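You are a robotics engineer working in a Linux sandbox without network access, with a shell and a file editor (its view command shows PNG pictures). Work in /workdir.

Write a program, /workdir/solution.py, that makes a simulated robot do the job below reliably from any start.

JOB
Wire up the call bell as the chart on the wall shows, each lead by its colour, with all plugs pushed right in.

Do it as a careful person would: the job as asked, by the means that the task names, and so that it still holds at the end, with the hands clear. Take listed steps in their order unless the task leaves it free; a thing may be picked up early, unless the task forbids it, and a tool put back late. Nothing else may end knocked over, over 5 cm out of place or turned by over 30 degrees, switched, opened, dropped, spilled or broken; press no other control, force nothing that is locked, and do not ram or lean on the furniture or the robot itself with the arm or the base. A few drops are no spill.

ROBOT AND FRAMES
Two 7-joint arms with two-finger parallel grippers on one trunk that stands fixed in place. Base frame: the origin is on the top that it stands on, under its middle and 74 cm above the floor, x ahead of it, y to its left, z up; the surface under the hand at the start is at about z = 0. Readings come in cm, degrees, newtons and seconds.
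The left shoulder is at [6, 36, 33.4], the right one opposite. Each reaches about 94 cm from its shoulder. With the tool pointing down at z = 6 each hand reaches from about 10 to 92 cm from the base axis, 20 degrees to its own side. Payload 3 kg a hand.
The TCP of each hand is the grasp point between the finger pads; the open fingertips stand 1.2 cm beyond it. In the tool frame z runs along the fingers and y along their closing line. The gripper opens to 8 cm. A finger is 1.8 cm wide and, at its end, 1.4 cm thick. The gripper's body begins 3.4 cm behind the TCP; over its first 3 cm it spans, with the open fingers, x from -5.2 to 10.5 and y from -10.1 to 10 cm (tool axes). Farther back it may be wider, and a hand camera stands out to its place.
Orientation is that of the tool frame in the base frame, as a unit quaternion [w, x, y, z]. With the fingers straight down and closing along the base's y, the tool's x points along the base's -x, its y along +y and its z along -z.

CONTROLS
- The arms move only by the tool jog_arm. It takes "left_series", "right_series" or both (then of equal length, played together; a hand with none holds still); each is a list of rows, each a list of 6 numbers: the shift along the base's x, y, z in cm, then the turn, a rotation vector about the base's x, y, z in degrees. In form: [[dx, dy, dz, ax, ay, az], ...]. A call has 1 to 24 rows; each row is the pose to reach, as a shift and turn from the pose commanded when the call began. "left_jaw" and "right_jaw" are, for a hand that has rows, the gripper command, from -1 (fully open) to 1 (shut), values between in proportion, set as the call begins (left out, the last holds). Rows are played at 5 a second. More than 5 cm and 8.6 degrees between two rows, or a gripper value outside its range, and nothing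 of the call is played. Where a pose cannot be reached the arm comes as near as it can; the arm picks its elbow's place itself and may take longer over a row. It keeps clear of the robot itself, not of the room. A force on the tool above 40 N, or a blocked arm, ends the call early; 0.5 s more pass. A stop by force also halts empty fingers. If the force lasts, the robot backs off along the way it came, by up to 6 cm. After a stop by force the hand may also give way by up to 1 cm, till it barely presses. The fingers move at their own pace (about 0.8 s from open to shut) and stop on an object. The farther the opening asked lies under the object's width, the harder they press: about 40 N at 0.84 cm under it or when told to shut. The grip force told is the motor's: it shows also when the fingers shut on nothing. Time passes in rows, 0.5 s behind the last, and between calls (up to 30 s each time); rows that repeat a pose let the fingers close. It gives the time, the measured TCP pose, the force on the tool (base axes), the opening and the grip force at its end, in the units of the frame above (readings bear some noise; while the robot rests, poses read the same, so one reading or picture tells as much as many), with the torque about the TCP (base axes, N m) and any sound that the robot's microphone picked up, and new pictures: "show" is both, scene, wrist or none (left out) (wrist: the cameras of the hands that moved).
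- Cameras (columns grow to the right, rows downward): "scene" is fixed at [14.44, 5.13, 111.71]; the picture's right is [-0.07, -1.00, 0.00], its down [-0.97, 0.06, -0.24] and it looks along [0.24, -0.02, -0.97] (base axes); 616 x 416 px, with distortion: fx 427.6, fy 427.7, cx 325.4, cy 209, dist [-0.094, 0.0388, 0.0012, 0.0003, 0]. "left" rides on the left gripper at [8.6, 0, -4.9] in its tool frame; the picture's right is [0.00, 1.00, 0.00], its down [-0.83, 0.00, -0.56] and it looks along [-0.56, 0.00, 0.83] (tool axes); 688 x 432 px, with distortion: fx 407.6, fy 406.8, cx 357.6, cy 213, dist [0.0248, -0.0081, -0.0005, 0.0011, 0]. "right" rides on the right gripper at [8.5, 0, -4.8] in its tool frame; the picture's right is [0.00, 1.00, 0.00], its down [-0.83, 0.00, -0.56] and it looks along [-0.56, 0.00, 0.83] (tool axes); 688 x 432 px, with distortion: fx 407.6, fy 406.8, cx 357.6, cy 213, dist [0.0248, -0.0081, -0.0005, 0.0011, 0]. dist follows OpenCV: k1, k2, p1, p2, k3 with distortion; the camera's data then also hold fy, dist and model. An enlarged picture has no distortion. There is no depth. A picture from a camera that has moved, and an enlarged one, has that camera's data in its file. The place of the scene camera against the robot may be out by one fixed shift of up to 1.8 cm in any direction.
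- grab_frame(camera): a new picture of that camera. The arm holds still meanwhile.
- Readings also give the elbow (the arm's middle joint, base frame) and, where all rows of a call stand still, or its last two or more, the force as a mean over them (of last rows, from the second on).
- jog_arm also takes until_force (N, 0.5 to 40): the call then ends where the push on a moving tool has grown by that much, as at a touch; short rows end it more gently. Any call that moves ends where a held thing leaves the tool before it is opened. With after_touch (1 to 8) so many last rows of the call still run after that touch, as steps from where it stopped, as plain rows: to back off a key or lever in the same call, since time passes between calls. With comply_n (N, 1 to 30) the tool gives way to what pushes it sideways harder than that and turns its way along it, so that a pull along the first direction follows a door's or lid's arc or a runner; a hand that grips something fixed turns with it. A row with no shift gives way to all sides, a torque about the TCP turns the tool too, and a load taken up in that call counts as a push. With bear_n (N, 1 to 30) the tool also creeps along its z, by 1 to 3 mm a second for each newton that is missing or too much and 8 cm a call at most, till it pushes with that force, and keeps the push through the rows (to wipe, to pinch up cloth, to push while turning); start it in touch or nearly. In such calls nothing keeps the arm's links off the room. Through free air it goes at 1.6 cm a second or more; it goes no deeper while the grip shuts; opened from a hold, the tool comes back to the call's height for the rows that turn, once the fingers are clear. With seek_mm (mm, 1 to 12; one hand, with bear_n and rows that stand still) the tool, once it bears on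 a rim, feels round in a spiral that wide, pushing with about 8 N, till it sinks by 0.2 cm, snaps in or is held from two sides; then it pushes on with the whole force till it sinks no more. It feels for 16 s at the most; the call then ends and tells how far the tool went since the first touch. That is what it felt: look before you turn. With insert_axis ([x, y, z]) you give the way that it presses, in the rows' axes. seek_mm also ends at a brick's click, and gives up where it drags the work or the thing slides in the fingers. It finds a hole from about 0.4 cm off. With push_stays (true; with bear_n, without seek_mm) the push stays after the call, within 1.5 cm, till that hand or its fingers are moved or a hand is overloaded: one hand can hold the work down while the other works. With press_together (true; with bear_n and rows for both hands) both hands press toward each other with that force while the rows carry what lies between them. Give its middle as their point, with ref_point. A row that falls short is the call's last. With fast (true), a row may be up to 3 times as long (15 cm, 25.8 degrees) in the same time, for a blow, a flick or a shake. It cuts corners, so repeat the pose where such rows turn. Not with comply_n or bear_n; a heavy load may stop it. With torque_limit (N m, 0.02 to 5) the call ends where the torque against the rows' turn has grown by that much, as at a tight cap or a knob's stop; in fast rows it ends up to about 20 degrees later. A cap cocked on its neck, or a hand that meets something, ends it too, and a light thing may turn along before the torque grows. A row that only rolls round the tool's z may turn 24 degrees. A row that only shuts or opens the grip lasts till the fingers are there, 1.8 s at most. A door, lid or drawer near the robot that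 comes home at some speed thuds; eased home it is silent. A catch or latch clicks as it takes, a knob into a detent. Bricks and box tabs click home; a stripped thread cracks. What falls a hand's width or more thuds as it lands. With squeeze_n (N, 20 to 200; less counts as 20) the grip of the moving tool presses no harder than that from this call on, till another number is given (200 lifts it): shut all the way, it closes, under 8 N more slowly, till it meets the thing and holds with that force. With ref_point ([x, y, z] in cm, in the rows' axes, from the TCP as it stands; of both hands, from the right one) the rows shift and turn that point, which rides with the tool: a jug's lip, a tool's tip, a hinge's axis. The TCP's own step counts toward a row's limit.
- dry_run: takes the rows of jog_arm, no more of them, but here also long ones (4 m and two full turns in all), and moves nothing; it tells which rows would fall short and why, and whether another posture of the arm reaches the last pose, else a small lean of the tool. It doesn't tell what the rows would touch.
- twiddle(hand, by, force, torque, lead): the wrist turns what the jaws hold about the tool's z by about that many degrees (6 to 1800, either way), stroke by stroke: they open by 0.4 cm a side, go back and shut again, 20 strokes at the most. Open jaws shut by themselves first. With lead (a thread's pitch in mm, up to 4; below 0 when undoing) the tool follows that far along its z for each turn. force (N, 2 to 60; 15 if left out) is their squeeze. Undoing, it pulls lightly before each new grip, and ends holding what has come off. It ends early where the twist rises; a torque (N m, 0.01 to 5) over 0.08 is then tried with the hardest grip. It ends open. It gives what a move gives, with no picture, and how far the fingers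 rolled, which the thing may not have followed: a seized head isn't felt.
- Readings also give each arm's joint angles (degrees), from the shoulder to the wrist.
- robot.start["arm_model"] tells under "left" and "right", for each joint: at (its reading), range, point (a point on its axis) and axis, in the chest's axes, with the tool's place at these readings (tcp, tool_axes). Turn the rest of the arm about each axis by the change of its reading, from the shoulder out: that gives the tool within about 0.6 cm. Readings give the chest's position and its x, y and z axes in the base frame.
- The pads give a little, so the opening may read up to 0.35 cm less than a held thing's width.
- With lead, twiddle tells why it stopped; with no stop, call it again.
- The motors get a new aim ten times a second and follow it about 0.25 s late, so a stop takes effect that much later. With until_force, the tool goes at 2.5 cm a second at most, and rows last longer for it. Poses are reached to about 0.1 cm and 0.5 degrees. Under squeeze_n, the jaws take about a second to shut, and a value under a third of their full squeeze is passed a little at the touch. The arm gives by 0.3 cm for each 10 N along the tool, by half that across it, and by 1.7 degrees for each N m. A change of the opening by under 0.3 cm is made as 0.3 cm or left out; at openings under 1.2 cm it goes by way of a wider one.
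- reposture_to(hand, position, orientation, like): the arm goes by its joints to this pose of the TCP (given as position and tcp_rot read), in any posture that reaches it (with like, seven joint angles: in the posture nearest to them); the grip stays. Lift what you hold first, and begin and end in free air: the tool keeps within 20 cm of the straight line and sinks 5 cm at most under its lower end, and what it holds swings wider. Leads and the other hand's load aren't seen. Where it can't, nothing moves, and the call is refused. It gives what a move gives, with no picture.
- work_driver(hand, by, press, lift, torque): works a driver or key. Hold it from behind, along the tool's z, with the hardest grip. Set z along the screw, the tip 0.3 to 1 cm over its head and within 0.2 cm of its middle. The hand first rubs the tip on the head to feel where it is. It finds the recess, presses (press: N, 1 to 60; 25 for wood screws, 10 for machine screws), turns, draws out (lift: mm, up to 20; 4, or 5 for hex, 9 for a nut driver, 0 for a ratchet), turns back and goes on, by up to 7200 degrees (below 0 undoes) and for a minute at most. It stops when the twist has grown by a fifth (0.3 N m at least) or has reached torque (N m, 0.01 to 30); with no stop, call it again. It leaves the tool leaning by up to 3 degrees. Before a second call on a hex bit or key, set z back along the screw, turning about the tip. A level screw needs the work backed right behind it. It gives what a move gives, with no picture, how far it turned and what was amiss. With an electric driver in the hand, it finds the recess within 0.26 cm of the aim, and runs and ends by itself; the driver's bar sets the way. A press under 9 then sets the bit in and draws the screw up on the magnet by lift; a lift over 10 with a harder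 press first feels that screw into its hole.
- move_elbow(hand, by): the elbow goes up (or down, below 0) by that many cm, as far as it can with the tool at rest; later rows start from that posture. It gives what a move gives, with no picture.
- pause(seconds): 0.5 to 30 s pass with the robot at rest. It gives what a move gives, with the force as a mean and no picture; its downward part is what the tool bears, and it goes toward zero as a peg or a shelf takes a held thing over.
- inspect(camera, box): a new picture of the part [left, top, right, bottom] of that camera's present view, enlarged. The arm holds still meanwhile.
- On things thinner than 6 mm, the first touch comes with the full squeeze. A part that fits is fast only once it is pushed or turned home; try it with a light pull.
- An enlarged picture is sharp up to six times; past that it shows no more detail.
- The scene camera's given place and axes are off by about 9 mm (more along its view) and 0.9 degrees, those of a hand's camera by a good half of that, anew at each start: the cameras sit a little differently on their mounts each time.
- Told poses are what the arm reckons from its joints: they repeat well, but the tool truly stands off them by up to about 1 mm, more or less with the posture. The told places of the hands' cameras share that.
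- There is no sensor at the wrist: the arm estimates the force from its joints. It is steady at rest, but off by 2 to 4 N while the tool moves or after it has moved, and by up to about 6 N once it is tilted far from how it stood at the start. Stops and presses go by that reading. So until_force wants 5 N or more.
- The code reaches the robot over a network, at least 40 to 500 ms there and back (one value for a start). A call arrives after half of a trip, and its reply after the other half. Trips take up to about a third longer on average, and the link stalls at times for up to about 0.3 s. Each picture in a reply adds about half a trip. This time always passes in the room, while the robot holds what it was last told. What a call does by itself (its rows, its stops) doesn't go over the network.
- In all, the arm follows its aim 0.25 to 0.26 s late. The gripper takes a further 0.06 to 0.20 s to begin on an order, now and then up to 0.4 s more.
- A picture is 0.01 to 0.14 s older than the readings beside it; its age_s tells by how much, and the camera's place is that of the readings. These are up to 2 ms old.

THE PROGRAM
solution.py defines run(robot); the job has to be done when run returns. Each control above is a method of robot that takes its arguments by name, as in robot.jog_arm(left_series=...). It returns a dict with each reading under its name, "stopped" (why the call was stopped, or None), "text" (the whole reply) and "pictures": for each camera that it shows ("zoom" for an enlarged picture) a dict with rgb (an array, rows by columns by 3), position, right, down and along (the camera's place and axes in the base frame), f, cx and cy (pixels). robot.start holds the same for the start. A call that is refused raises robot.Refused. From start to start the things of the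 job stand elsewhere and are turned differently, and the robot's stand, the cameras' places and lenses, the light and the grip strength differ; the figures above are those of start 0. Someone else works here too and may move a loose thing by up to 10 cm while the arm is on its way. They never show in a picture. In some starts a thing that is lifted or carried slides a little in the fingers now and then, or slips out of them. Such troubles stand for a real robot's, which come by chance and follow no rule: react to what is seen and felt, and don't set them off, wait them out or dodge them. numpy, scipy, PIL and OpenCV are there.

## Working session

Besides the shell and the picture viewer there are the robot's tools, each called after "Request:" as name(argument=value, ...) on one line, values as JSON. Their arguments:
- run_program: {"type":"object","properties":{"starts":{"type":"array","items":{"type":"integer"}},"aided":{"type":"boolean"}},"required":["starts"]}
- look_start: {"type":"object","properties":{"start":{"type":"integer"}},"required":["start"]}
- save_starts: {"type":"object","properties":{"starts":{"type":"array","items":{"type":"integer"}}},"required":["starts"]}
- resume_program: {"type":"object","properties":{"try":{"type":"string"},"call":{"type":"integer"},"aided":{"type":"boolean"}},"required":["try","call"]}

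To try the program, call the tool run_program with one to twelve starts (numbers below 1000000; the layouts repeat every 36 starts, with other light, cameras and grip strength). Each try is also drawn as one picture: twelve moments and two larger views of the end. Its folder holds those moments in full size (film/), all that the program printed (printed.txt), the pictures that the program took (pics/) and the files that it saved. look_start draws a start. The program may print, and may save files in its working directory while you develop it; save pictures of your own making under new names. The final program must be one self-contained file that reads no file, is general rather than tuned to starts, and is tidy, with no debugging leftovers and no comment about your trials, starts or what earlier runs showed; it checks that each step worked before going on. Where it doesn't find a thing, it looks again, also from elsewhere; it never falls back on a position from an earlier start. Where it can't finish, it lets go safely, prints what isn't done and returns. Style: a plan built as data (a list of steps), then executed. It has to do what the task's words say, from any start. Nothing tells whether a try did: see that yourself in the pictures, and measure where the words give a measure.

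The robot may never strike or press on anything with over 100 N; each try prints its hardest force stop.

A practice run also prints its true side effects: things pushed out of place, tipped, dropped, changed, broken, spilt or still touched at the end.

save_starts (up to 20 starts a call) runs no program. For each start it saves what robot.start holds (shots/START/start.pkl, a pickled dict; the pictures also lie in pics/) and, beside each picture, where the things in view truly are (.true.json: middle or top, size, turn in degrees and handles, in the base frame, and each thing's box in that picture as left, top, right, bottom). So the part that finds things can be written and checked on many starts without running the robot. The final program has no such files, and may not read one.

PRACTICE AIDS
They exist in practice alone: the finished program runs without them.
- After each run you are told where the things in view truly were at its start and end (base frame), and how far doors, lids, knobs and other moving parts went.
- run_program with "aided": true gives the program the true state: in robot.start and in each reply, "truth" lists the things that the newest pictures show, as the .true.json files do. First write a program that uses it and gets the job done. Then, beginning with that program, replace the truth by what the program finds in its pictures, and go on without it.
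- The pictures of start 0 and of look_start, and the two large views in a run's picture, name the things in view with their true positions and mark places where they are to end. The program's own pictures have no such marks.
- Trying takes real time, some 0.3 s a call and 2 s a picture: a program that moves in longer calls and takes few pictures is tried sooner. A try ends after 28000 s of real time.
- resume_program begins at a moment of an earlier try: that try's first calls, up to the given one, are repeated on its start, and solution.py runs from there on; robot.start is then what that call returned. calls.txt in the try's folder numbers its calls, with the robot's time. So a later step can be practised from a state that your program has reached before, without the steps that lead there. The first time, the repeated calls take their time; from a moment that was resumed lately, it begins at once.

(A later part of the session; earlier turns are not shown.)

```bash
cd /workdir && sed -n 291,540p src/70_skills.py; cat dev/rec.py
```

```text
                    choice = total < least and self.reach(grip.pose, route, hands)
                    failed[id(grip)] += choice is None
                    if choice:
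                        best, least = (*choice, grip, route), total
                        note_ = (place, cost)
        note("   moving", *(("lever", best[2].lever, "skew", best[2].skew, "crowd", round(best[2].crowding, 1), "awk", round(best[2].awkward, 1), "snag", round(spot.snagging(best[3]), 1), np.round(spot.plug.shoulder, 1), "->", np.round(note_[0].shoulder, 1), round(heading(note_[0].axis)), "trouble", round(spot.trouble(note_[0], 0.1), 1), "TUG" * int(note_[1] == 0), spot.plug.colour, "cost", round(least, 1)) if best else ("NONE", len(grips))))
        return best

    # -------- handling

    def take(self, hand, q, grip, spot=None):
        """Comes down and takes hold, after a last look from close by at the spot's plug. Returns the pose of the hold."""
        pose = grip.pose
        hand.swing(backed(pose).shifted(6 * UP), q, grip.opening)
        hand.move(backed(pose), until_force=GUARD)
        if spot:
            close = BoardMap(hand.look(), self.room)
            plug = fit_plug(spot.plug, [spot.scene.boards[0], close], spot.scene.plugs)[0]
            if Outline(close, plug, spot.scene.plugs).overlap(plug) > 0.55 and np.linalg.norm(plug.middle - spot.plug.middle) < 0.6:
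                pose = spot.plug.carries(pose, plug)
            elif close.lacks(spot.plug):
                raise Setback(f"the {plug.colour} plug was moved")
        hand.jog(pose.shifted(-2.5 * pose.R[:, 2]), pose, step=0.5, until_force=GUARD)
        if hand.pose.gap(pose)[0] > 0.35:
            raise Setback("something lies under the fingers")
        hand.set_jaws(0.0)
        if not hand.holds(grip.least):
            raise Setback("the fingers did not get their hold")
        return pose

    def let_go(self, hand):
        """Opens the fingers and takes the hand up, shaking off a cable that has caught on them."""
        if hand.reading("opening") < PLUG_OPENING - 0.2:
            hand.set_jaws(PLUG_OPENING + 0.1)
        hand.aim = hand.pose
        if hand.pose.p[2] < 7 and hand.can_jog(backed(hand.pose)):
            hand.jog(backed(hand.pose), until_force=GUARD + 2)
        low = hand.pose
        if self.lift(hand):
            return
        for opening, twist, ahead in SHAKES:
            note("   HOOKED", opening, twist, ahead)
            slack = Pose(low.p + ahead * self.room.inward, turn("z", twist) @ low.R)
            way = [raised(hand.pose, low.p[2]), slack]
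            if hand.can_jog(*way) and hand_is_clear(slack, self.room, self.solid()):
                hand.jog(way[0], until_force=2 * GUARD)
                if not hand.jog(slack, opening=opening, until_force=GUARD + 2)["stopped"] and self.lift(hand):
                    return
        raise Setback(f"the {hand.side} hand is caught in a cable")

    def lift(self, hand):
        """Takes the hand straight up in stages, as far as the arm has room. Tells whether nothing held it back."""
        free = hand.reading("force")
        for above in (raised(hand.aim, height) for height in LIFTS if height > hand.aim.p[2] + 1):
            if hand.can_jog(above):
                if hand.jog(above, until_force=GUARD + 2)["stopped"] or np.linalg.norm(hand.reading("force") - free) > GUARD + 2:
                    return False
        return True

    def free_hands(self):
        """Lets go of whatever is held, and lifts the hands off the work."""
        for hand in self.hands:
            if hand.pose.p[2] < 16 or hand.holds(THIN):
                self.let_go(hand)

    def enter(self, hand, home, pin):
        """Brings the held plug's pin into the socket before it, feeling for the hole if it meets the rim."""
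        def depth():
            return pin - (home.p - hand.pose.p) @ self.room.inward

        hand.jog(home, step=0.3, until_force=GUARD)
        if depth() < 0.15:
            hand.jog(bear_n=14, seek_mm=5, insert_axis=self.room.inward.tolist())
        if depth() < 0.15:
            raise Setback("the pin did not find its socket")

    def push_home(self, hand, home):
        """Pushes the held plug on, giving way to the sides, till it snaps, and then up to its stop. Returns the hardest push."""
        hardest = 0.0
        for beyond in (0.7, 1.5):
            if not self.rig.snapped:
                goal = hand.pose.shifted(((home.p - hand.pose.p) @ self.room.inward + beyond) * self.room.inward)
                stopped = hand.jog(goal, step=0.2, until_force=FULL_PUSH, comply_n=3)["stopped"]
                hardest = max(hardest, FULL_PUSH if stopped else -hand.reading("force") @ self.room.inward)
                hand.relax()
        if self.rig.snapped:
            hand.jog(hand.aim.shifted(1.0 * self.room.inward), step=0.12, until_force=LAST_PUSH)
            hand.relax()
        return hardest

    def plug_in(self, spot, grip, hand, q, roll):
        held, socket = self.take(hand, q, grip, spot), spot.socket
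        route, home = self.carry_route(held, spot.way_out(), socket, roll)
        try:
            hand.move(*route, until_force=GUARD + 2)
            peek(hand)
            if not hand.holds(1.0):
                raise Setback(f"the {socket.colour} plug slipped out")
            self.rig.snapped = False
            self.enter(hand, home, spot.plug.pin)
            self.push_home(hand, home)
        except Setback:
            self.put_back(hand, route)
            self.let_go(hand)
            self.check(socket)
            raise
        socket.gap, socket.firm = 0.0, self.rig.snapped
        if not socket.firm and spot.plug.pin < 2:
            self.put_back(hand, route)
        self.let_go(hand)
        if not socket.firm:
            self.check(socket)
        if not socket.filled:
            raise Setback(f"the {socket.colour} plug did not stay in")
        self.loose.remove(min(self.loose, key=lambda plug: np.linalg.norm(plug.middle - spot.plug.middle)))

    def put_back(self, hand, route):
        """Draws a plug that is still held off the boxes, unless it is fast in its socket, and lays it down where it was."""
        if hand.holds(THIN):
            hand.aim = hand.pose
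            out = hand.pose.shifted(min(0.0, (route[-1].p - hand.pose.p) @ self.room.inward) * self.room.inward)
            way = [out, raised(out, route[2].p[2]), route[2], route[1]] if out.p[2] > 4 else []
            if way and hand.can_jog(*way) and not hand.jog(out, step=0.3, until_force=GUARD)["stopped"]:
                hand.jog(*way[1:], until_force=2 * GUARD)

    def press_in(self, socket):
        """Takes a plug that stands out of its socket by its boot, and pushes it home from behind."""
        grip = Grip(push_pose(self.seated(socket, socket.gap), hold=BOOT_HOLD), least=THIN)
        home = push_pose(self.seated(socket), hold=BOOT_HOLD)
        choice = self.reach(grip.pose, [], self.hands_for(socket.place[1]), [home])
        if choice is None:
            raise Setback(f"neither arm reaches the {socket.colour} plug in its socket")
        try:
            self.take(*choice, grip)
            self.rig.snapped = False
            socket.firm = self.push_home(choice[0], home) > FULL_PUSH - 6 or self.rig.snapped
        finally:
            self.let_go(choice[0])
            self.check(socket)
        if not socket.done:
            raise Setback(f"the {socket.colour} plug is not home")

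    def make_room(self, spot):
        """Moves a plug to where it can be taken. Tells whether there was a way to."""
        choice = self.choose_move(spot, FREE, 1.5) or self.choose_move(spot, self.tight, 0.0)
        if choice:
            hand, q, grip, route = choice
            self.moves.append((spot.plug.middle, grip.pose.p))
            self.take(hand, q, grip, None if grip.lever else spot)
            if hand.jog(*route, until_force=GUARD + 2)["stopped"]:
                hand.jog(hand.pose.towards(route[0], 0.4), until_force=2 * GUARD)
            moved = hand.pose.p - grip.pose.p
            self.loose = [plug.headed(heading(plug.axis), moved * [1, 1, 0])
                          if np.linalg.norm(plug.middle - spot.plug.middle) < 1 else plug for plug in self.loose]
            self.let_go(hand)
        return choice is not None

    def plug_next(self, colour):
        """Puts a lead's next plug into its socket, after moving it or its partner into the open where need be."""
        for moves in range(MOVES):
            if self.rig.state["time"] > PATIENCE:
                raise Blocked("it is taking too long")
            spot, *others = self.study(colour)
            grip = spot.push_grip()
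            choice = self.reach_socket(grip.pose, spot.way_out(), spot.socket)
            note("   plug", colour, np.round(spot.plug.shoulder, 1), round(heading(spot.plug.axis)), "to", round(spot.socket.place[1]), "push", round(grip.crowding, 1), choice and (choice[0].side, choice[2]), "out", np.round(spot.way_out(), 1), "cable", len(spot.cable), [(np.round(o.plug.shoulder, 1), round(heading(o.when_taken(o.plug).axis)), round(o.trouble(o.plug, 0.1), 1)) for o in others])
            keep(self, [spot] + others)
            if choice is None or grip.crowding > (FREE if moves < 2 else TIGHT) or self.mishaps[colour] > 1:
                self.mishaps[colour] = min(self.mishaps[colour], 1)
                if moves % 2 and any(map(self.make_room, self.neighbours(spot))) or self.make_room(spot):
                    continue
            if moves < 3 and any(other.trouble(other.plug, 0.1) > TIGHT and self.make_room(other) for other in others):
                continue
            if choice is None or grip.crowding > self.tight:
                break
            self.mishaps[colour] += 1
            self.plug_in(spot, grip, *choice)
            self.mishaps[colour] = 0
            return
        raise Blocked(f"a {colour} plug lies where it cannot be taken")

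    def begin_round(self, tight):
        """Lines up the leads that are not yet home; tight is the most crowded grip that will be tried."""
        self.lined_up = [colour for colour in self.unfinished() if self.ends(colour)]
        self.waiting, self.tight = list(self.lined_up), tight

    def choose_lead(self):
        """Looks how the waiting leads lie by now, and picks the one to wire next, if any is left."""
        self.lead = None
        if self.waiting:
            self.scan_board()
            self.lead = self.lead_order()[0]
            note("   ORDER", self.lead_order())
            self.waiting.remove(self.lead)

    def wire(self):
        """Gets both plugs of the chosen lead home."""
        while self.lead in self.unfinished():
            standing = [socket for socket in self.ends(self.lead) if socket.filled and not socket.done]
            if standing:
                self.press_in(standing[0])
            else:
                self.plug_next(self.lead)


# ---------------------------------------------------------------- the plan

Step = namedtuple("Step", "words action arguments wanted", defaults=((), lambda job: True))


def build_plan():
    """Learn the sockets and the chart; wire the leads one by one, in further rounds if some are left over; withdraw."""
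    plan = [Step("find the sockets", Job.survey),
            Step("read the chart", Job.read_chart, wanted=lambda job: job.sockets)]
    for tight in ROUNDS:
        plan += [Step("line up the leads", Job.begin_round, (tight,))]
        plan += [Step("choose the next lead", Job.choose_lead),
                 Step("wire the {job.lead} lead", Job.wire, wanted=lambda job: job.lead)] * len(COLOURS)
        plan += [Step("check all plugs", Job.check, wanted=lambda job: job.lined_up)]
    return plan + [Step("let go", Job.free_hands), Step("take the hands clear", Job.park)]


def attempt(job, step):
    """Tries a step till it works, letting go after each failure."""
    for _ in range(TRIES):
        note("=====", step.words.format(job=job)) if step.action not in (Job.choose_lead, Job.begin_round) else None
        try:
            return step.action(job, *step.arguments)
        except Exception as trouble:
            note("SETBACK", repr(trouble), "" if isinstance(trouble, Setback) else traceback.format_exc())
            print(f"could not {step.words.format(job=job)}: {trouble}")
            with suppress(Setback):
                job.free_hands()
            if isinstance(trouble, Blocked):
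                break


def run(robot):
    job = Job(robot)
    for step in build_plan():
        if step.wanted(job):
            attempt(job, step)
    finale(job)
    for colour in job.unfinished():
        print(f"not done: the {colour} lead is not pushed home at both ends")


# ---- development recorder
import pickle, os, sys, time, traceback
PATIENCE = 2400.0
_N = [0]
_LOG = open('log.txt', 'a', buffering=1)
def note(*a): print(*a, file=_LOG)
_call = Rig.call
def _logged(self, name, **k):
    r = _call(self, name, **k)
    _N[0] += 1
    h = k.get('hand') or k.get('camera') or ('left' if 'left_series' in k else 'right')
    if h not in ('left', 'right'): h = 'left'
    if name not in ('grab_frame', 'inspect'):
        ex = {a: b for a, b in k.items() if not a.endswith('series') and a not in ('hand', 'position', 'orientation', 'like')}
        note(f"#{_N[0]} t={r.get('time')} {name} {h} {len(k.get(h + '_series', []))} {ex} -> p={r.get(h + '_position')} F={r.get(h + '_force')} o={r.get(h + '_opening')} g={r.get(h + '_grip_force')} q={np.round(r.get(h + '_joint angles', [0])).astype(int).tolist()}",
              ('DEV %.0f' % np.abs(np.array(k['like']) - r[h + '_joint angles']).max()) if 'like' in k else '', (r.get('stopped') or '')[:110])
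        extra = [l for l in r['text'].split('\n') if not l.startswith(('time', 'left_', 'right_', 'chest', 'head', 'stops so far')) and 'joints allow' not in l]
        extra = [l for l in extra if not l.startswith(('stopped in', 'hardest press'))]
        if extra: note('     ', extra)
    for c, p in (r.get('pictures') or {}).items():
        f = sys._getframe(1); tags = []
        while f and len(tags) < 5:
            tags.append(f.f_code.co_name); f = f.f_back
        tag = [t for t in tags if t not in ('look', 'glance', '<listcomp>', '<genexpr>')][0]
        q = dict(p); q['png'] = cv2.imencode('.png', p['rgb'])[1]; del q['rgb']
        q['state'] = {a: b for a, b in r.items() if a != 'pictures'}; q['side'] = h
        q['mount'] = self.hands[h].mount.copy(); q['room'] = (self.room.origin, self.room.yaw)
        pickle.dump(q, open(f'v{_N[0]:04d}_{h[0]}_{tag}.pkl', 'wb'))
        note(f"#{_N[0]} picture {h} {tag}")
        if tag in ('peek', 'take'):
            hp = self.hands[h].pose
            T = [t for t in r.get('truth', []) if 'plug' in t['name']]
            if T:
                t = min(T, key=lambda t: np.linalg.norm(t['centre'] - hp.p - (4 * hp.R[:, 2] if tag == 'take' else 0)))
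                M = hp.R @ attitude(0, PUSH_TILT).T
                note('   truth', t['name'], t['centre'], t['yaw'] + 90, t['tilt'], 'INHAND' if tag == 'peek' else '', np.round((t['centre'] - hp.p) @ M + BODY_HOLD + [4 - t['size'][2] / 2, 0, 0], 2) if tag == 'peek' else '')
    return r
Rig.call = _logged
def keep(job, spots):
    P = lambda p: (p.colour, p.shoulder, p.axis)
    pickle.dump(dict(nb=len(spots[0].scene.boards), plug=P(spots[0].plug), clutter=spots[0].clutter.astype(np.float16), cable=spots[0].cable,
                     spots=[(P(s.plug), job.sockets.index(s.socket)) for s in spots], found=[P(p) for p in spots[0].scene.plugs],
                     sockets=[vars(s) for s in job.sockets], loose=[P(p) for p in job.loose], room=(job.room.origin, job.room.yaw),
                     mounts=[h.mount for h in job.hands]), open(f's{_N[0]:04d}.pk', 'wb'))
def peek(hand):
    hand.look(hand.pose.p - 0.6 * UP, 6)
def finale(job):
    print('done', sum(s.done for s in job.sockets), 'calls', _N[0], 'cpu', round(time.process_time()))
```

```bash
cd /workdir && mkdir -p tmp/src_023 && cp src/*.py tmp/src_023/ && tail -5 solution.py | head -3
```

```text
                     mounts=[h.mount for h in job.hands]), open(f's{_N[0]:04d}.pk', 'wb'))
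def peek(hand):
    hand.look(hand.pose.p - 0.6 * UP, 6)
```

Request:
run_program(starts=[110,111,51,125,137,43,46,47,31,33,34,35], aided=true)

```text
start 110: the program ran to its end; ended at 1837 s after 659 calls; force stops 0; side effects: none; picture: runs/023_start110/film.png
truly, at the start (base frame, cm): black lead middle [27.4, 18.8, 0.9]; black plug middle [37.7, 25.1, 1.3], turned -75.0 degrees; black plug middle [39.5, 18.5, 1.3], turned -75.0 degrees; green lead middle [21.7, 14.3, 0.8]; green plug middle [34.8, 13.1, 1.3], turned -109.0 degrees; green plug middle [32.0, 6.4, 1.3], turned -111.0 degrees; red lead middle [31.7, 6.0, 0.9]; red plug middle [44.7, 7.3, 1.3], turned -100.0 degrees; red plug middle [43.6, 0.6, 1.3], turned -100.0 degrees; yellow lead middle [20.3, -10.0, 0.7]; yellow plug middle [32.9, -6.8, 1.3], turned -91.0 degrees; yellow plug middle [32.8, -13.5, 1.3], turned -91.0 degrees; blue lead middle [24.9, -27.2, 0.7]; blue plug middle [35.9, -20.3, 1.3], turned -72.0 degrees; blue plug middle [38.0, -26.7, 1.3], turned -72.0 degrees
truly, at the end (base frame, cm): black lead middle [37.7, 25.0, 3.0]; black plug middle [49.0, 30.5, 5.1], turned -90.0 degrees; black plug middle [49.0, 19.5, 5.2], turned -90.0 degrees; green lead middle [38.0, -0.6, 2.5]; green plug middle [50.0, 5.0, 5.1], turned -90.0 degrees; green plug middle [50.0, -7.5, 5.1], turned -90.0 degrees; red lead middle [39.6, 1.2, 3.1]; red plug middle [50.0, 14.0, 5.1], turned -90.0 degrees; red plug middle [50.0, -12.0, 5.1], turned -90.0 degrees; yellow lead middle [39.5, -11.7, 4.7]; yellow plug middle [50.0, 0.5, 5.1], turned -90.0 degrees; yellow plug middle [50.0, -25.5, 5.1], turned -90.0 degrees; blue lead middle [41.8, -5.7, 3.8]; blue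 plug middle [50.0, -21.0, 5.1], turned -90.0 degrees; blue plug middle [50.0, 9.5, 5.1], turned -90.0 degrees
could not wire the black lead: the left arm has no room for its next move
could not wire the yellow lead: the yellow plug did not stay in
done 10 calls 659 cpu 497

start 111: the program ran to its end; ended at 2706 s after 1087 calls; force stops 0; side effects: none; picture: runs/023_start111/film.png
truly, at the start (base frame, cm): black lead middle [26.1, 27.2, 0.8]; black plug middle [37.8, 30.0, 1.3], turned -93.0 degrees; black plug middle [37.5, 23.2, 1.3], turned -93.0 degrees; green lead middle [28.6, 10.4, 0.9]; green plug middle [41.4, 13.3, 1.3], turned -92.0 degrees; green plug middle [41.1, 6.5, 1.3], turned -92.0 degrees; red lead middle [21.3, -0.7, 0.7]; red plug middle [33.8, 2.8, 1.3], turned -89.0 degrees; red plug middle [33.9, -3.9, 1.3], turned -89.0 degrees; yellow lead middle [28.7, -17.3, 0.9]; yellow plug middle [39.2, -9.2, 1.3], turned -65.0 degrees; yellow plug middle [41.5, -15.9, 1.3], turned -67.0 degrees; blue lead middle [26.4, -25.0, 0.9]; blue plug middle [38.1, -20.0, 1.3], turned -86.0 degrees; blue plug middle [39.6, -27.0, 1.3], turned -85.0 degrees
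truly, at the end (base frame, cm): black lead middle [37.7, 25.2, 2.9]; black plug middle [49.0, 30.5, 5.1], turned -90.0 degrees; black plug middle [49.0, 19.5, 5.1], turned -90.0 degrees; green lead middle [37.9, -0.5, 2.7]; green plug middle [50.0, 5.0, 5.1], turned -90.0 degrees; green plug middle [49.9, -7.5, 5.1], turned -90.0 degrees; red lead middle [32.6, -9.7, 1.8]; red plug middle [34.4, 3.7, 1.3], turned -57.0 degrees; red plug middle [50.0, -12.0, 5.1], turned -90.0 degrees; yellow lead middle [34.9, -3.3, 1.8]; yellow plug middle [32.4, -20.3, 1.3], turned 0.0 degrees; yellow plug middle [48.9, 0.3, 5.3], turned 57.0 degrees; blue lead middle [41.4, -5.6, 3.4]; blue plug middle [50.0, -21.0, 5.1], turned -91.0 degrees; blue plug middle [50.0, 9.5, 5.1], turned -90.0 degrees
could not wire the red lead: the red plugs were not found again
could not wire the red lead: the red plugs were not found again
could not wire the red lead: the red plugs were not found again
could not wire the yellow lead: the fingers did not get their hold
could not wire the yellow lead: the fingers did not get their hold
could not wire the yellow lead: the fingers did not get their hold
could not wire the red lead: the red plugs were not found again
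could not wire the red lead: the red plugs were not found again
could not wire the red lead: the red plugs were not found again
could not wire the yellow lead: the fingers did not get their hold
could not wire the yellow lead: the fingers did not get their hold
could not wire the yellow lead: the fingers did not get their hold
could not wire the red lead: the red plugs were not found again
could not wire the red lead: the red plugs were not found again
could not wire the red lead: the red plugs were not found again
could not wire the yellow lead: the fingers did not get their hold
could not wire the yellow lead: the fingers did not get their hold
could not wire the yellow lead: the fingers did not get their hold
could not wire the red lead: it is taking too long
could not wire the yellow lead: the fingers did not get their hold
could not wire the yellow lead: the fingers did not get their hold
could not wire the yellow lead: the fingers did not get their hold
done 7 calls 1087 cpu 700
not done: the red lead is not pushed home at both ends
not done: the yellow lead is not pushed home at both ends

start 51: the program ran to its end; ended at 1451 s after 551 calls; force stops 0; side effects: none; picture: runs/023_start51/film.png
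truly, at the start (base frame, cm): black lead middle [30.4, 26.7, 0.9]; black plug middle [42.3, 24.7, 1.3], turned -116.0 degrees; black plug middle [39.4, 18.6, 1.3], turned -116.0 degrees; green lead middle [27.2, 10.6, 1.0]; green plug middle [40.3, 13.5, 1.3], turned -90.0 degrees; green plug middle [39.2, 7.3, 1.3], turned -91.0 degrees; red lead middle [23.7, 3.1, 0.9]; red plug middle [36.7, 2.8, 1.3], turned -108.0 degrees; red plug middle [34.9, -3.8, 1.3], turned -105.0 degrees; yellow lead middle [29.1, -8.2, 0.9]; yellow plug middle [42.1, -9.1, 1.3], turned -109.0 degrees; yellow plug middle [39.9, -15.5, 1.3], turned -109.0 degrees; blue lead middle [26.5, -24.3, 0.8]; blue plug middle [38.7, -19.8, 1.3], turned -85.0 degrees; blue plug middle [39.3, -26.6, 1.3], turned -85.0 degrees
truly, at the end (base frame, cm): black lead middle [37.7, 25.2, 2.9]; black plug middle [49.0, 30.5, 5.1], turned -90.0 degrees; black plug middle [49.0, 19.5, 5.1], turned -90.0 degrees; green lead middle [37.8, -1.1, 2.8]; green plug middle [50.0, 5.0, 5.1], turned -90.0 degrees; green plug middle [50.0, -7.5, 5.1], turned -90.0 degrees; red lead middle [39.6, 0.9, 2.8]; red plug middle [50.0, 14.0, 5.1], turned -90.0 degrees; red plug middle [50.0, -12.0, 5.1], turned -90.0 degrees; yellow lead middle [39.7, -12.4, 2.8]; yellow plug middle [50.0, 0.5, 5.1], turned -90.0 degrees; yellow plug middle [50.0, -25.5, 5.1], turned -90.0 degrees; blue lead middle [41.6, -5.7, 4.3]; blue plug middle [50.0, -21.0, 5.1], turned -90.0 degrees; blue plug middle [50.0, 9.5, 5.1], turned -90.0 degrees
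done 10 calls 551 cpu 301

start 125: the program ran to its end; ended at 1750 s after 598 calls; force stops 0; side effects: none; picture: runs/023_start125/film.png
truly, at the start (base frame, cm): black lead middle [29.9, 15.9, 0.9]; black plug middle [38.6, 24.5, 1.3], turned -61.0 degrees; black plug middle [41.5, 18.5, 1.3], turned -64.0 degrees; green lead middle [25.5, 9.6, 1.1]; green plug middle [38.8, 12.4, 1.3], turned -85.0 degrees; green plug middle [37.2, 8.2, 1.3], turned -78.0 degrees; red lead middle [28.9, 2.0, 1.0]; red plug middle [41.3, 3.0, 1.3], turned -102.0 degrees; red plug middle [41.2, -3.7, 1.3], turned -104.0 degrees; yellow lead middle [27.4, -10.9, 0.9]; yellow plug middle [40.4, -9.4, 1.3], turned -98.0 degrees; yellow plug middle [39.4, -16.1, 1.3], turned -98.0 degrees; blue lead middle [29.1, -25.0, 0.9]; blue plug middle [41.6, -21.4, 1.3], turned -89.0 degrees; blue plug middle [41.7, -28.2, 1.3], turned -89.0 degrees
truly, at the end (base frame, cm): black lead middle [37.7, 25.2, 2.9]; black plug middle [49.0, 30.5, 5.1], turned -90.0 degrees; black plug middle [49.0, 19.5, 5.1], turned -91.0 degrees; green lead middle [37.9, -1.1, 2.6]; green plug middle [50.0, 5.0, 5.1], turned -90.0 degrees; green plug middle [50.0, -7.5, 5.1], turned -90.0 degrees; red lead middle [39.5, 1.1, 3.3]; red plug middle [50.0, 14.0, 5.1], turned -90.0 degrees; red plug middle [50.0, -12.0, 5.1], turned -90.0 degrees; yellow lead middle [39.5, -12.4, 3.1]; yellow plug middle [50.0, 0.5, 5.1], turned -90.0 degrees; yellow plug middle [50.0, -25.5, 5.1], turned -90.0 degrees; blue lead middle [41.7, -5.7, 4.1]; blue plug middle [50.0, -21.0, 5.1], turned -90.0 degrees; blue plug middle [50.0, 9.5, 5.1], turned -90.0 degrees
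done 10 calls 598 cpu 448

start 137: the program ran to its end; ended at 2037 s after 715 calls; force stops 0; side effects: none; picture: runs/023_start137/film.png
truly, at the start (base frame, cm): black lead middle [24.3, 29.3, 1.0]; black plug middle [36.4, 28.5, 1.3], turned -110.0 degrees; black plug middle [34.1, 22.2, 1.3], turned -111.0 degrees; green lead middle [31.3, 24.3, 0.9]; green plug middle [44.3, 23.6, 1.3], turned -108.0 degrees; green plug middle [42.2, 17.1, 1.3], turned -108.0 degrees; red lead middle [19.7, 9.7, 0.7]; red plug middle [31.8, 14.4, 1.3], turned -84.0 degrees; red plug middle [32.5, 7.7, 1.3], turned -84.0 degrees; yellow lead middle [18.3, -11.1, 0.6]; yellow plug middle [30.4, -3.4, 1.3], turned -62.0 degrees; yellow plug middle [29.9, -11.2, 1.3], turned -70.0 degrees; blue lead middle [28.7, -18.8, 0.9]; blue plug middle [42.4, -17.3, 1.3], turned -93.0 degrees; blue plug middle [40.1, -22.8, 1.3], turned -94.0 degrees
truly, at the end (base frame, cm): black lead middle [41.0, 23.7, 4.2]; black plug middle [49.0, 35.5, 5.1], turned -89.0 degrees; black plug middle [48.9, 24.5, 5.1], turned -90.0 degrees; green lead middle [39.5, 7.9, 2.9]; green plug middle [50.0, 10.0, 5.1], turned -90.0 degrees; green plug middle [50.0, -2.5, 5.1], turned -90.0 degrees; red lead middle [39.7, 6.3, 2.8]; red plug middle [50.0, 19.0, 5.1], turned -90.0 degrees; red plug middle [50.0, -7.0, 5.1], turned -90.0 degrees; yellow lead middle [39.5, -7.2, 3.4]; yellow plug middle [50.0, 5.5, 5.1], turned -90.0 degrees; yellow plug middle [50.0, -20.5, 5.1], turned -90.0 degrees; blue lead middle [42.1, -0.8, 3.6]; blue plug middle [50.0, -16.0, 5.1], turned -90.0 degrees; blue plug middle [50.0, 14.5, 5.1], turned -90.0 degrees
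could not wire the green lead: the right hand did not get to its place (stopped in row 10 (right hand): the force on the tool changed by as much as was asked; the commanded pose now lies on the row's line, as far along as the tool got)
done 10 calls 715 cpu 959

start 43: the program ran to its end; ended at 1252 s after 489 calls; force stops 0; side effects: none; picture: runs/023_start43/film.png
truly, at the start (base frame, cm): black lead middle [30.8, 21.6, 0.9]; black plug middle [42.4, 25.0, 1.3], turned -90.0 degrees; black plug middle [42.4, 18.2, 1.3], turned -90.0 degrees; green lead middle [31.2, 10.0, 0.9]; green plug middle [43.8, 13.4, 1.3], turned -90.0 degrees; green plug middle [43.8, 6.6, 1.3], turned -90.0 degrees; red lead middle [28.6, 0.8, 0.9]; red plug middle [42.1, 2.3, 1.3], turned -94.0 degrees; red plug middle [40.1, -3.9, 1.3], turned -97.0 degrees; yellow lead middle [26.5, -8.4, 0.9]; yellow plug middle [39.5, -8.5, 1.3], turned -105.0 degrees; yellow plug middle [37.7, -15.1, 1.3], turned -106.0 degrees; blue lead middle [31.1, -23.7, 0.9]; blue plug middle [43.9, -21.1, 1.3], turned -94.0 degrees; blue plug middle [43.5, -27.9, 1.3], turned -94.0 degrees
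truly, at the end (base frame, cm): black lead middle [37.7, 25.2, 3.0]; black plug middle [49.0, 30.5, 5.1], turned -90.0 degrees; black plug middle [49.0, 19.5, 5.1], turned -90.0 degrees; green lead middle [37.8, -0.5, 2.8]; green plug middle [50.0, 5.0, 5.1], turned -90.0 degrees; green plug middle [50.0, -7.5, 5.1], turned -90.0 degrees; red lead middle [39.6, 0.4, 3.1]; red plug middle [50.0, 14.0, 5.1], turned -90.0 degrees; red plug middle [50.0, -12.0, 5.1], turned -90.0 degrees; yellow lead middle [39.6, -12.8, 3.1]; yellow plug middle [50.0, 0.5, 5.1], turned -90.0 degrees; yellow plug middle [50.0, -25.5, 5.1], turned -90.0 degrees; blue lead middle [40.7, -5.7, 3.8]; blue plug middle [50.0, 9.5, 5.1], turned -90.0 degrees; blue plug middle [50.0, -21.0, 5.1], turned -90.0 degrees
done 10 calls 489 cpu 257

start 46: the program ran to its end; ended at 1249 s after 471 calls; force stops 0; side effects: none; picture: runs/023_start46/film.png
truly, at the start (base frame, cm): black lead middle [31.8, 26.0, 0.9]; black plug middle [43.6, 28.4, 1.3], turned -95.0 degrees; black plug middle [43.0, 21.6, 1.3], turned -95.0 degrees; green lead middle [25.5, 13.8, 0.8]; green plug middle [38.3, 16.3, 1.3], turned -94.0 degrees; green plug middle [37.9, 9.5, 1.3], turned -94.0 degrees; red lead middle [30.9, 2.2, 0.9]; red plug middle [43.6, 5.4, 1.3], turned -91.0 degrees; red plug middle [43.5, -1.4, 1.3], turned -91.0 degrees; yellow lead middle [20.6, -7.1, 0.7]; yellow plug middle [32.7, -3.0, 1.3], turned -88.0 degrees; yellow plug middle [33.6, -8.7, 1.3], turned -82.0 degrees; blue lead middle [27.6, -20.4, 0.9]; blue plug middle [40.5, -18.4, 1.3], turned -96.0 degrees; blue plug middle [39.7, -25.2, 1.3], turned -96.0 degrees
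truly, at the end (base frame, cm): black lead middle [37.7, 25.2, 2.9]; black plug middle [49.0, 30.5, 5.1], turned -90.0 degrees; black plug middle [49.0, 19.5, 5.1], turned -90.0 degrees; green lead middle [37.8, -1.4, 2.9]; green plug middle [50.0, 5.0, 5.1], turned -90.0 degrees; green plug middle [50.0, -7.5, 5.1], turned -90.0 degrees; red lead middle [39.6, 1.2, 2.8]; red plug middle [50.0, 14.0, 5.1], turned -90.0 degrees; red plug middle [50.0, -12.0, 5.1], turned -90.0 degrees; yellow lead middle [39.6, -12.3, 3.0]; yellow plug middle [50.0, 0.5, 5.1], turned -90.0 degrees; yellow plug middle [50.0, -25.5, 5.1], turned -90.0 degrees; blue lead middle [40.8, -5.8, 3.3]; blue plug middle [50.0, 9.5, 5.1], turned -90.0 degrees; blue plug middle [50.0, -21.0, 5.1], turned -90.0 degrees
done 10 calls 471 cpu 325

start 47: the program ran to its end; ended at 1405 s after 540 calls; force stops 0; side effects: none; picture: runs/023_start47/film.png
truly, at the start (base frame, cm): black lead middle [24.8, 24.1, 0.8]; black plug middle [36.0, 28.6, 1.3], turned -85.0 degrees; black plug middle [36.6, 21.8, 1.3], turned -85.0 degrees; green lead middle [22.3, 11.3, 0.7]; green plug middle [35.2, 13.0, 1.3], turned -97.0 degrees; green plug middle [34.4, 6.4, 1.3], turned -97.0 degrees; red lead middle [25.3, -1.2, 0.8]; red plug middle [38.0, 1.5, 1.3], turned -93.0 degrees; red plug middle [37.7, -5.3, 1.3], turned -93.0 degrees; yellow lead middle [32.0, -11.5, 0.9]; yellow plug middle [44.8, -9.1, 1.3], turned -95.0 degrees; yellow plug middle [44.2, -15.9, 1.3], turned -95.0 degrees; blue lead middle [25.9, -24.1, 0.8]; blue plug middle [38.5, -20.6, 1.3], turned -89.0 degrees; blue plug middle [38.6, -27.4, 1.3], turned -89.0 degrees
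truly, at the end (base frame, cm): black lead middle [37.7, 25.0, 3.0]; black plug middle [49.0, 30.5, 5.1], turned -90.0 degrees; black plug middle [48.9, 19.5, 5.2], turned -90.0 degrees; green lead middle [37.8, -1.2, 2.8]; green plug middle [50.0, 5.0, 5.1], turned -90.0 degrees; green plug middle [50.0, -7.5, 5.1], turned -90.0 degrees; red lead middle [39.6, 1.0, 2.8]; red plug middle [50.0, 14.0, 5.1], turned -90.0 degrees; red plug middle [50.0, -12.0, 5.1], turned -90.0 degrees; yellow lead middle [39.7, -12.4, 2.7]; yellow plug middle [50.0, 0.5, 5.1], turned -90.0 degrees; yellow plug middle [50.0, -25.5, 5.1], turned -90.0 degrees; blue lead middle [41.6, -5.8, 4.3]; blue plug middle [50.0, -21.0, 5.1], turned -90.0 degrees; blue plug middle [50.0, 9.5, 5.1], turned -90.0 degrees
done 10 calls 540 cpu 339

start 31: the program ran to its end; ended at 1723 s after 589 calls; force stops 0; side effects: none; picture: runs/023_start31/film.png
truly, at the start (base frame, cm): black lead middle [33.4, 22.5, 0.9]; black plug middle [43.8, 28.6, 1.3], turned -76.0 degrees; black plug middle [45.4, 22.0, 1.3], turned -76.0 degrees; green lead middle [32.4, 12.2, 0.9]; green plug middle [44.6, 16.7, 1.3], turned -85.0 degrees; green plug middle [45.2, 9.9, 1.3], turned -85.0 degrees; red lead middle [26.0, 2.0, 0.8]; red plug middle [39.0, 3.3, 1.3], turned -99.0 degrees; red plug middle [37.9, -3.4, 1.3], turned -100.0 degrees; yellow lead middle [24.2, -13.4, 0.8]; yellow plug middle [36.1, -8.0, 1.3], turned -81.0 degrees; yellow plug middle [37.2, -14.7, 1.3], turned -81.0 degrees; blue lead middle [26.2, -27.6, 0.7]; blue plug middle [36.9, -20.3, 1.3], turned -70.0 degrees; blue plug middle [39.2, -26.6, 1.3], turned -70.0 degrees
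truly, at the end (base frame, cm): black lead middle [37.7, 25.2, 2.9]; black plug middle [49.0, 30.5, 5.1], turned -90.0 degrees; black plug middle [49.0, 19.5, 5.1], turned -90.0 degrees; green lead middle [37.8, -1.2, 2.8]; green plug middle [50.0, 5.0, 5.1], turned -90.0 degrees; green plug middle [50.0, -7.5, 5.1], turned -90.0 degrees; red lead middle [39.6, 1.0, 2.8]; red plug middle [50.0, 14.0, 5.1], turned -90.0 degrees; red plug middle [50.0, -12.0, 5.1], turned -90.0 degrees; yellow lead middle [39.6, -12.1, 3.5]; yellow plug middle [50.0, 0.5, 5.1], turned -90.0 degrees; yellow plug middle [50.0, -25.5, 5.1], turned -90.0 degrees; blue lead middle [41.7, -5.7, 4.3]; blue plug middle [50.0, -21.0, 5.1], turned -90.0 degrees; blue plug middle [50.0, 9.5, 5.1], turned -90.0 degrees
could not wire the yellow lead: the yellow plug did not stay in
could not wire the yellow lead: the left arm has no room for its next move
done 10 calls 589 cpu 474

start 33: the program ran to its end; ended at 1320 s after 508 calls; force stops 0; side effects: none; picture: runs/023_start33/film.png
truly, at the start (base frame, cm): black lead middle [26.4, 27.1, 0.9]; black plug middle [38.4, 26.5, 1.3], turned -109.0 degrees; black plug middle [36.2, 20.1, 1.3], turned -109.0 degrees; green lead middle [31.0, 13.4, 0.9]; green plug middle [43.8, 16.0, 1.3], turned -94.0 degrees; green plug middle [43.3, 9.2, 1.3], turned -94.0 degrees; red lead middle [31.3, 2.3, 0.9]; red plug middle [44.3, 3.1, 1.3], turned -102.0 degrees; red plug middle [42.9, -3.5, 1.3], turned -102.0 degrees; yellow lead middle [31.9, -10.3, 0.9]; yellow plug middle [44.9, -9.3, 1.3], turned -101.0 degrees; yellow plug middle [43.7, -16.0, 1.3], turned -101.0 degrees; blue lead middle [30.6, -23.0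, 0.9]; blue plug middle [43.3, -19.8, 1.3], turned -91.0 degrees; blue plug middle [43.1, -26.6, 1.3], turned -91.0 degrees
truly, at the end (base frame, cm): black lead middle [37.7, 25.2, 2.9]; black plug middle [49.0, 30.5, 5.1], turned -90.0 degrees; black plug middle [49.0, 19.5, 5.1], turned -90.0 degrees; green lead middle [39.1, -1.3, 3.2]; green plug middle [50.0, -7.5, 5.1], turned -90.0 degrees; green plug middle [50.0, 5.0, 5.1], turned -90.0 degrees; red lead middle [39.7, 1.1, 2.7]; red plug middle [50.0, 14.0, 5.1], turned -90.0 degrees; red plug middle [50.0, -12.0, 5.1], turned -90.0 degrees; yellow lead middle [39.7, -12.1, 2.9]; yellow plug middle [50.0, 0.5, 5.1], turned -90.0 degrees; yellow plug middle [50.0, -25.5, 5.1], turned -90.0 degrees; blue lead middle [42.1, -5.8, 3.3]; blue plug middle [50.0, -21.0, 5.1], turned -90.0 degrees; blue plug middle [49.9, 9.5, 5.1], turned -90.0 degrees
done 10 calls 508 cpu 302

start 34: the program ran to its end; ended at 1545 s after 550 calls; force stops 0; side effects: none; picture: runs/023_start34/film.png
truly, at the start (base frame, cm): black lead middle [34.4, 24.9, 0.9]; black plug middle [46.5, 24.7, 1.3], turned -107.0 degrees; black plug middle [44.5, 18.2, 1.3], turned -107.0 degrees; green lead middle [30.0, 9.0, 0.9]; green plug middle [42.4, 13.3, 1.3], turned -86.0 degrees; green plug middle [42.8, 6.5, 1.3], turned -86.0 degrees; red lead middle [28.3, -2.1, 0.9]; red plug middle [40.8, 1.4, 1.3], turned -88.0 degrees; red plug middle [41.0, -5.3, 1.3], turned -89.0 degrees; yellow lead middle [28.2, -10.9, 0.9]; yellow plug middle [41.1, -8.8, 1.3], turned -96.0 degrees; yellow plug middle [40.2, -15.6, 1.3], turned -97.0 degrees; blue lead middle [29.8, -25.2, 0.9]; blue plug middle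 [42.3, -21.3, 1.3], turned -88.0 degrees; blue plug middle [42.6, -28.1, 1.3], turned -88.0 degrees
truly, at the end (base frame, cm): black lead middle [37.7, 25.2, 2.9]; black plug middle [49.0, 30.5, 5.1], turned -90.0 degrees; black plug middle [49.0, 19.5, 5.1], turned -90.0 degrees; green lead middle [37.9, -0.4, 2.8]; green plug middle [50.0, 5.0, 5.1], turned -90.0 degrees; green plug middle [50.0, -7.5, 5.1], turned -90.0 degrees; red lead middle [39.5, 0.7, 3.1]; red plug middle [50.0, 14.0, 5.1], turned -90.0 degrees; red plug middle [50.0, -12.0, 5.1], turned -90.0 degrees; yellow lead middle [40.0, -11.9, 3.7]; yellow plug middle [50.0, 0.5, 5.1], turned -90.0 degrees; yellow plug middle [50.0, -25.5, 5.1], turned -90.0 degrees; blue lead middle [40.9, -6.5, 3.9]; blue plug middle [50.0, 9.5, 5.1], turned -90.0 degrees; blue plug middle [50.0, -21.0, 5.1], turned -90.0 degrees
done 10 calls 550 cpu 314

start 35: the program ran to its end; ended at 1123 s after 436 calls; force stops 0; side effects: none; picture: runs/023_start35/film.png
truly, at the start (base frame, cm): black lead middle [28.6, 25.5, 0.9]; black plug middle [39.8, 29.9, 1.3], turned -85.0 degrees; black plug middle [40.4, 23.2, 1.3], turned -85.0 degrees; green lead middle [21.5, 11.0, 0.7]; green plug middle [33.8, 15.3, 1.3], turned -86.0 degrees; green plug middle [34.3, 8.6, 1.3], turned -86.0 degrees; red lead middle [32.3, -1.7, 0.9]; red plug middle [44.6, 2.5, 1.3], turned -86.0 degrees; red plug middle [45.0, -4.3, 1.3], turned -86.0 degrees; yellow lead middle [24.1, -12.6, 0.8]; yellow plug middle [36.4, -9.2, 1.3], turned -87.0 degrees; yellow plug middle [36.8, -16.1, 1.3], turned -92.0 degrees; blue lead middle [30.1, -21.8, 0.9]; blue plug middle [43.1, -19.6, 1.3],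 turned -93.0 degrees; blue plug middle [42.2, -26.5, 1.3], turned -97.0 degrees
truly, at the end (base frame, cm): black lead middle [37.7, 25.2, 2.9]; black plug middle [49.0, 30.5, 5.1], turned -90.0 degrees; black plug middle [49.0, 19.5, 5.1], turned -90.0 degrees; green lead middle [37.9, -1.3, 2.6]; green plug middle [50.0, 5.0, 5.1], turned -90.0 degrees; green plug middle [50.0, -7.5, 5.1], turned -90.0 degrees; red lead middle [39.6, 0.9, 2.8]; red plug middle [50.0, 14.0, 5.1], turned -90.0 degrees; red plug middle [50.0, -12.0, 5.1], turned -90.0 degrees; yellow lead middle [39.5, -12.3, 3.4]; yellow plug middle [50.0, 0.5, 5.1], turned -90.0 degrees; yellow plug middle [50.0, -25.5, 5.1], turned -90.0 degrees; blue lead middle [42.0, -5.8, 3.9]; blue plug middle [50.0, -21.0, 5.1], turned -90.0 degrees; blue plug middle [50.0, 9.5, 5.1], turned -90.0 degrees
done 10 calls 436 cpu 254
```

```bash
cd /workdir && cat tmp/sb.sh && cat tmp/ov.sh && tmp/ov.sh runs/023_* 2>&1 | cut -c1-220 | head -60; grep -l leant runs/023_*/log.txt
```

```text
#!/bin/bash
# brief: plans, grips and pulls
awk '/^#[0-9]/{n=$1} /^=====|SETBACK|^   plug|moving|HOOKED|leant/{print n,$0} /^#/&&(/_jaw.: 1.0/||/stopped in row/){print}' runs/$1/log.txt | sed "s/array//g; s/np.float64//g; s/  */ /g; s/out \[-\?0\. -\?0\. -\?0\.\] //; s/jog_arm //; s/ t=[0-9.]*//; s/ g=[0-9.]*//; s/ q=\[[^]]*\]//; s/stopped in row/STOP/; s/(\(left\|right\) hand).*//; s/: the force.*//; s/'until_force'/uf/" | cut -c1-160
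#!/bin/bash
for r in "$@"; do echo "## $r"; awk '/^#[0-9]/{n=$1} /^=====|SETBACK|^   plug|moving|ORDER|HOOKED|leant|CHECK/{print n, $0}' $r/log.txt | sed 's/array//g; s/np.float64//g; s/  */ /g; s/out \[-\?0\. -\?0\. -\?0\.\] //' | cut -c1-170; done
## runs/023_start110
 ===== find the sockets
#37 ===== read the chart
#48 ORDER ('green', 'black', 'red', 'blue', 'yellow')
#48 ===== wire the green lead
#62 plug green [32.4 6.3 1.4] -21 to -7 push 8.1 ('right', 0.0) cable 20 [(([35.1, 13. , 1.4]), 60, (1.5))]
#62 moving lever 0 skew 0 crowd 0.0 awk 0.9 snag 0.0 [32.4 6.3 1.4] -> [44.4 5. 1.3] -11 trouble 0.0 green cost 5.8
#91 plug green [39.5 6. 1.3] -5 to -7 push 12.7 ('left', 0.0) cable 20 [(([35.9, 14.6, 1.4]), 57, (12.4))]
#91 moving lever 0 skew 0 crowd 2.6 awk 1.7 snag 0.1 [39.5 6. 1.3] -> [40.9 -3.4 1.3] -20 trouble 0.0 green cost 11.3
#119 plug green [36. 14.7 1.4] -6 to 5 push 1.9 ('right', -0.0) cable 20 []
#150 plug green [41. -4.2 1.3] -18 to -7 push 0.0 ('left', 0.0) cable 20 []
#180 ORDER ('black', 'red', 'blue', 'yellow')
#180 ===== wire the black lead
#194 plug black [37.4 24.9 1.3] 54 to 31 push 0.0 ('right', -0.0) cable 20 [(([40.4, 17.9, 1.3]), -33, (0.0))]
#229 plug black [48.2 8.7 1.2] 17 to 20 push 129.0 None cable 20 []
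#229 moving lever 13 skew 0 crowd 0.0 awk 6.8 snag 0.0 [48.2 8.7 1.2] -> [45.2 12.4 1.3] -15 trouble 0.0 black cost 16.0
#255 plug black [42.6 5.1 1.3] -33 to 20 push 70.1 ('right', -0.0) out [-2.4 1.5 0. ] cable 20 []
#255 moving lever 15 skew 0 crowd 0.0 awk 5.9 snag 0.0 [45.4 2.7 1.4] -> [32. 9.4 1.3] 1 trouble 0.0 red cost 14.4
#278 plug black [39.1 2.4 1.3] -67 to 20 push 23.9 ('left', -0.0) cable 19 []
#278 moving lever 0 skew 0 crowd 0.7 awk 2.3 snag 0.1 [39.1 2.4 1.3] -> [37.4 8.3 1.3] -74 trouble 0.0 black cost 6.2
#287 SETBACK Setback('the left arm has no room for its next move') 
#292 ===== wire the black lead
#305 plug black [39.2 2.3 1.3] -71 to 20 push 18.8 ('left', -0.0) cable 21 []
#305 moving lever 2 skew 0 crowd 0.0 awk 2.7 snag 0.0 [39.2 2.3 1.3] -> [37.5 8.3 1.3] -78 trouble 0.0 black cost 5.2
#332 plug black [37.3 7.9 1.8] -71 to 20 push 0.0 ('left', -0.0) cable 18 []
#359 ORDER ('red', 'blue', 'yellow')
#359 ===== wire the red lead
#373 plug red [31.4 8.5 1.3] -34 to 14 push 0.0 ('right', -0.0) cable 20 [(([30.4, 3.6, 1.3]), -75, (0.1))]
#407 plug red [30.2 3.1 1.3] -29 to -12 push 0.0 ('right', -8.0) cable 20 []
#435 ORDER ('blue', 'yellow')
#435 ===== wire the blue lead
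#447 plug blue [ 36.3 -20.2 1.3] 18 to -21 push 0.0 ('left', 0.0) cable 21 [(([ 38.4, -26.6, 1.3]), -45, (0.0))]
#479 plug blue [ 41.8 -30.2 1.3] -25 to 10 push 0.0 ('left', -0.0) cable 20 []
#507 ORDER ('yellow',)
#507 ===== wire the yellow lead
#519 plug yellow [33.4 -6.8 1.3] 0 to 1 push 0.0 ('left', -0.0) cable 20 [(([ 33.1, -11.2, 1.3]), -69, (0.0))]
#549 plug yellow [ 34.8 -14.3 1.3] -56 to -25 push 0.0 ('left', 0.0) cable 22 []
#571 CHECK yellow -25 0.85 1.36 -0.98 -62 False
#571 SETBACK Setback('the yellow plug did not stay in') 
#571 ===== wire the yellow lead
#599 plug yellow [ 49. -26.4 1.7] -60 to -25 push 22.8 None cable 21 []
#599 moving lever 8 skew 68 crowd 0.0 awk 10.2 snag 0.0 [ 49. -26.4 1.7] -> [ 39. -25.1 1.3] -100 trouble 0.0 yellow cost 21.3
#622 plug yellow [ 41.9 -20. 1.3] -22 to -25 push 0.0 ('left', 0.0) cable 19 []
#642 ===== check all plugs
#648 CHECK black 31 0.9 0.04 -0.04 1 True
#648 CHECK black 20 0.82 0.07 -0.02 0 True
#648 CHECK red 14 0.88 0.05 -0.03 0 True
#651 CHECK blue 10 0.94 0.1 -0.01 0 True
#651 CHECK green 5 0.96 0.11 -0.01 1 True
#651 CHECK yellow 1 0.89 0.11 0.02 1 True
#651 CHECK green -7 0.93 0.1 -0.02 -1 True
#657 CHECK red -12 0.88 -0.03 -0.05 0 True
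#657 CHECK blue -21 0.93 -0.01 -0.05 -1 True
#657 CHECK yellow -25 0.95 -0.03 -0.02 1 True
#657 ===== let go
#657 ===== take the hands clear
## runs/023_start111
 ===== find the sockets
#37 ===== read the chart
#48 ORDER ('black', 'green', 'blue', 'yellow', 'red')
```

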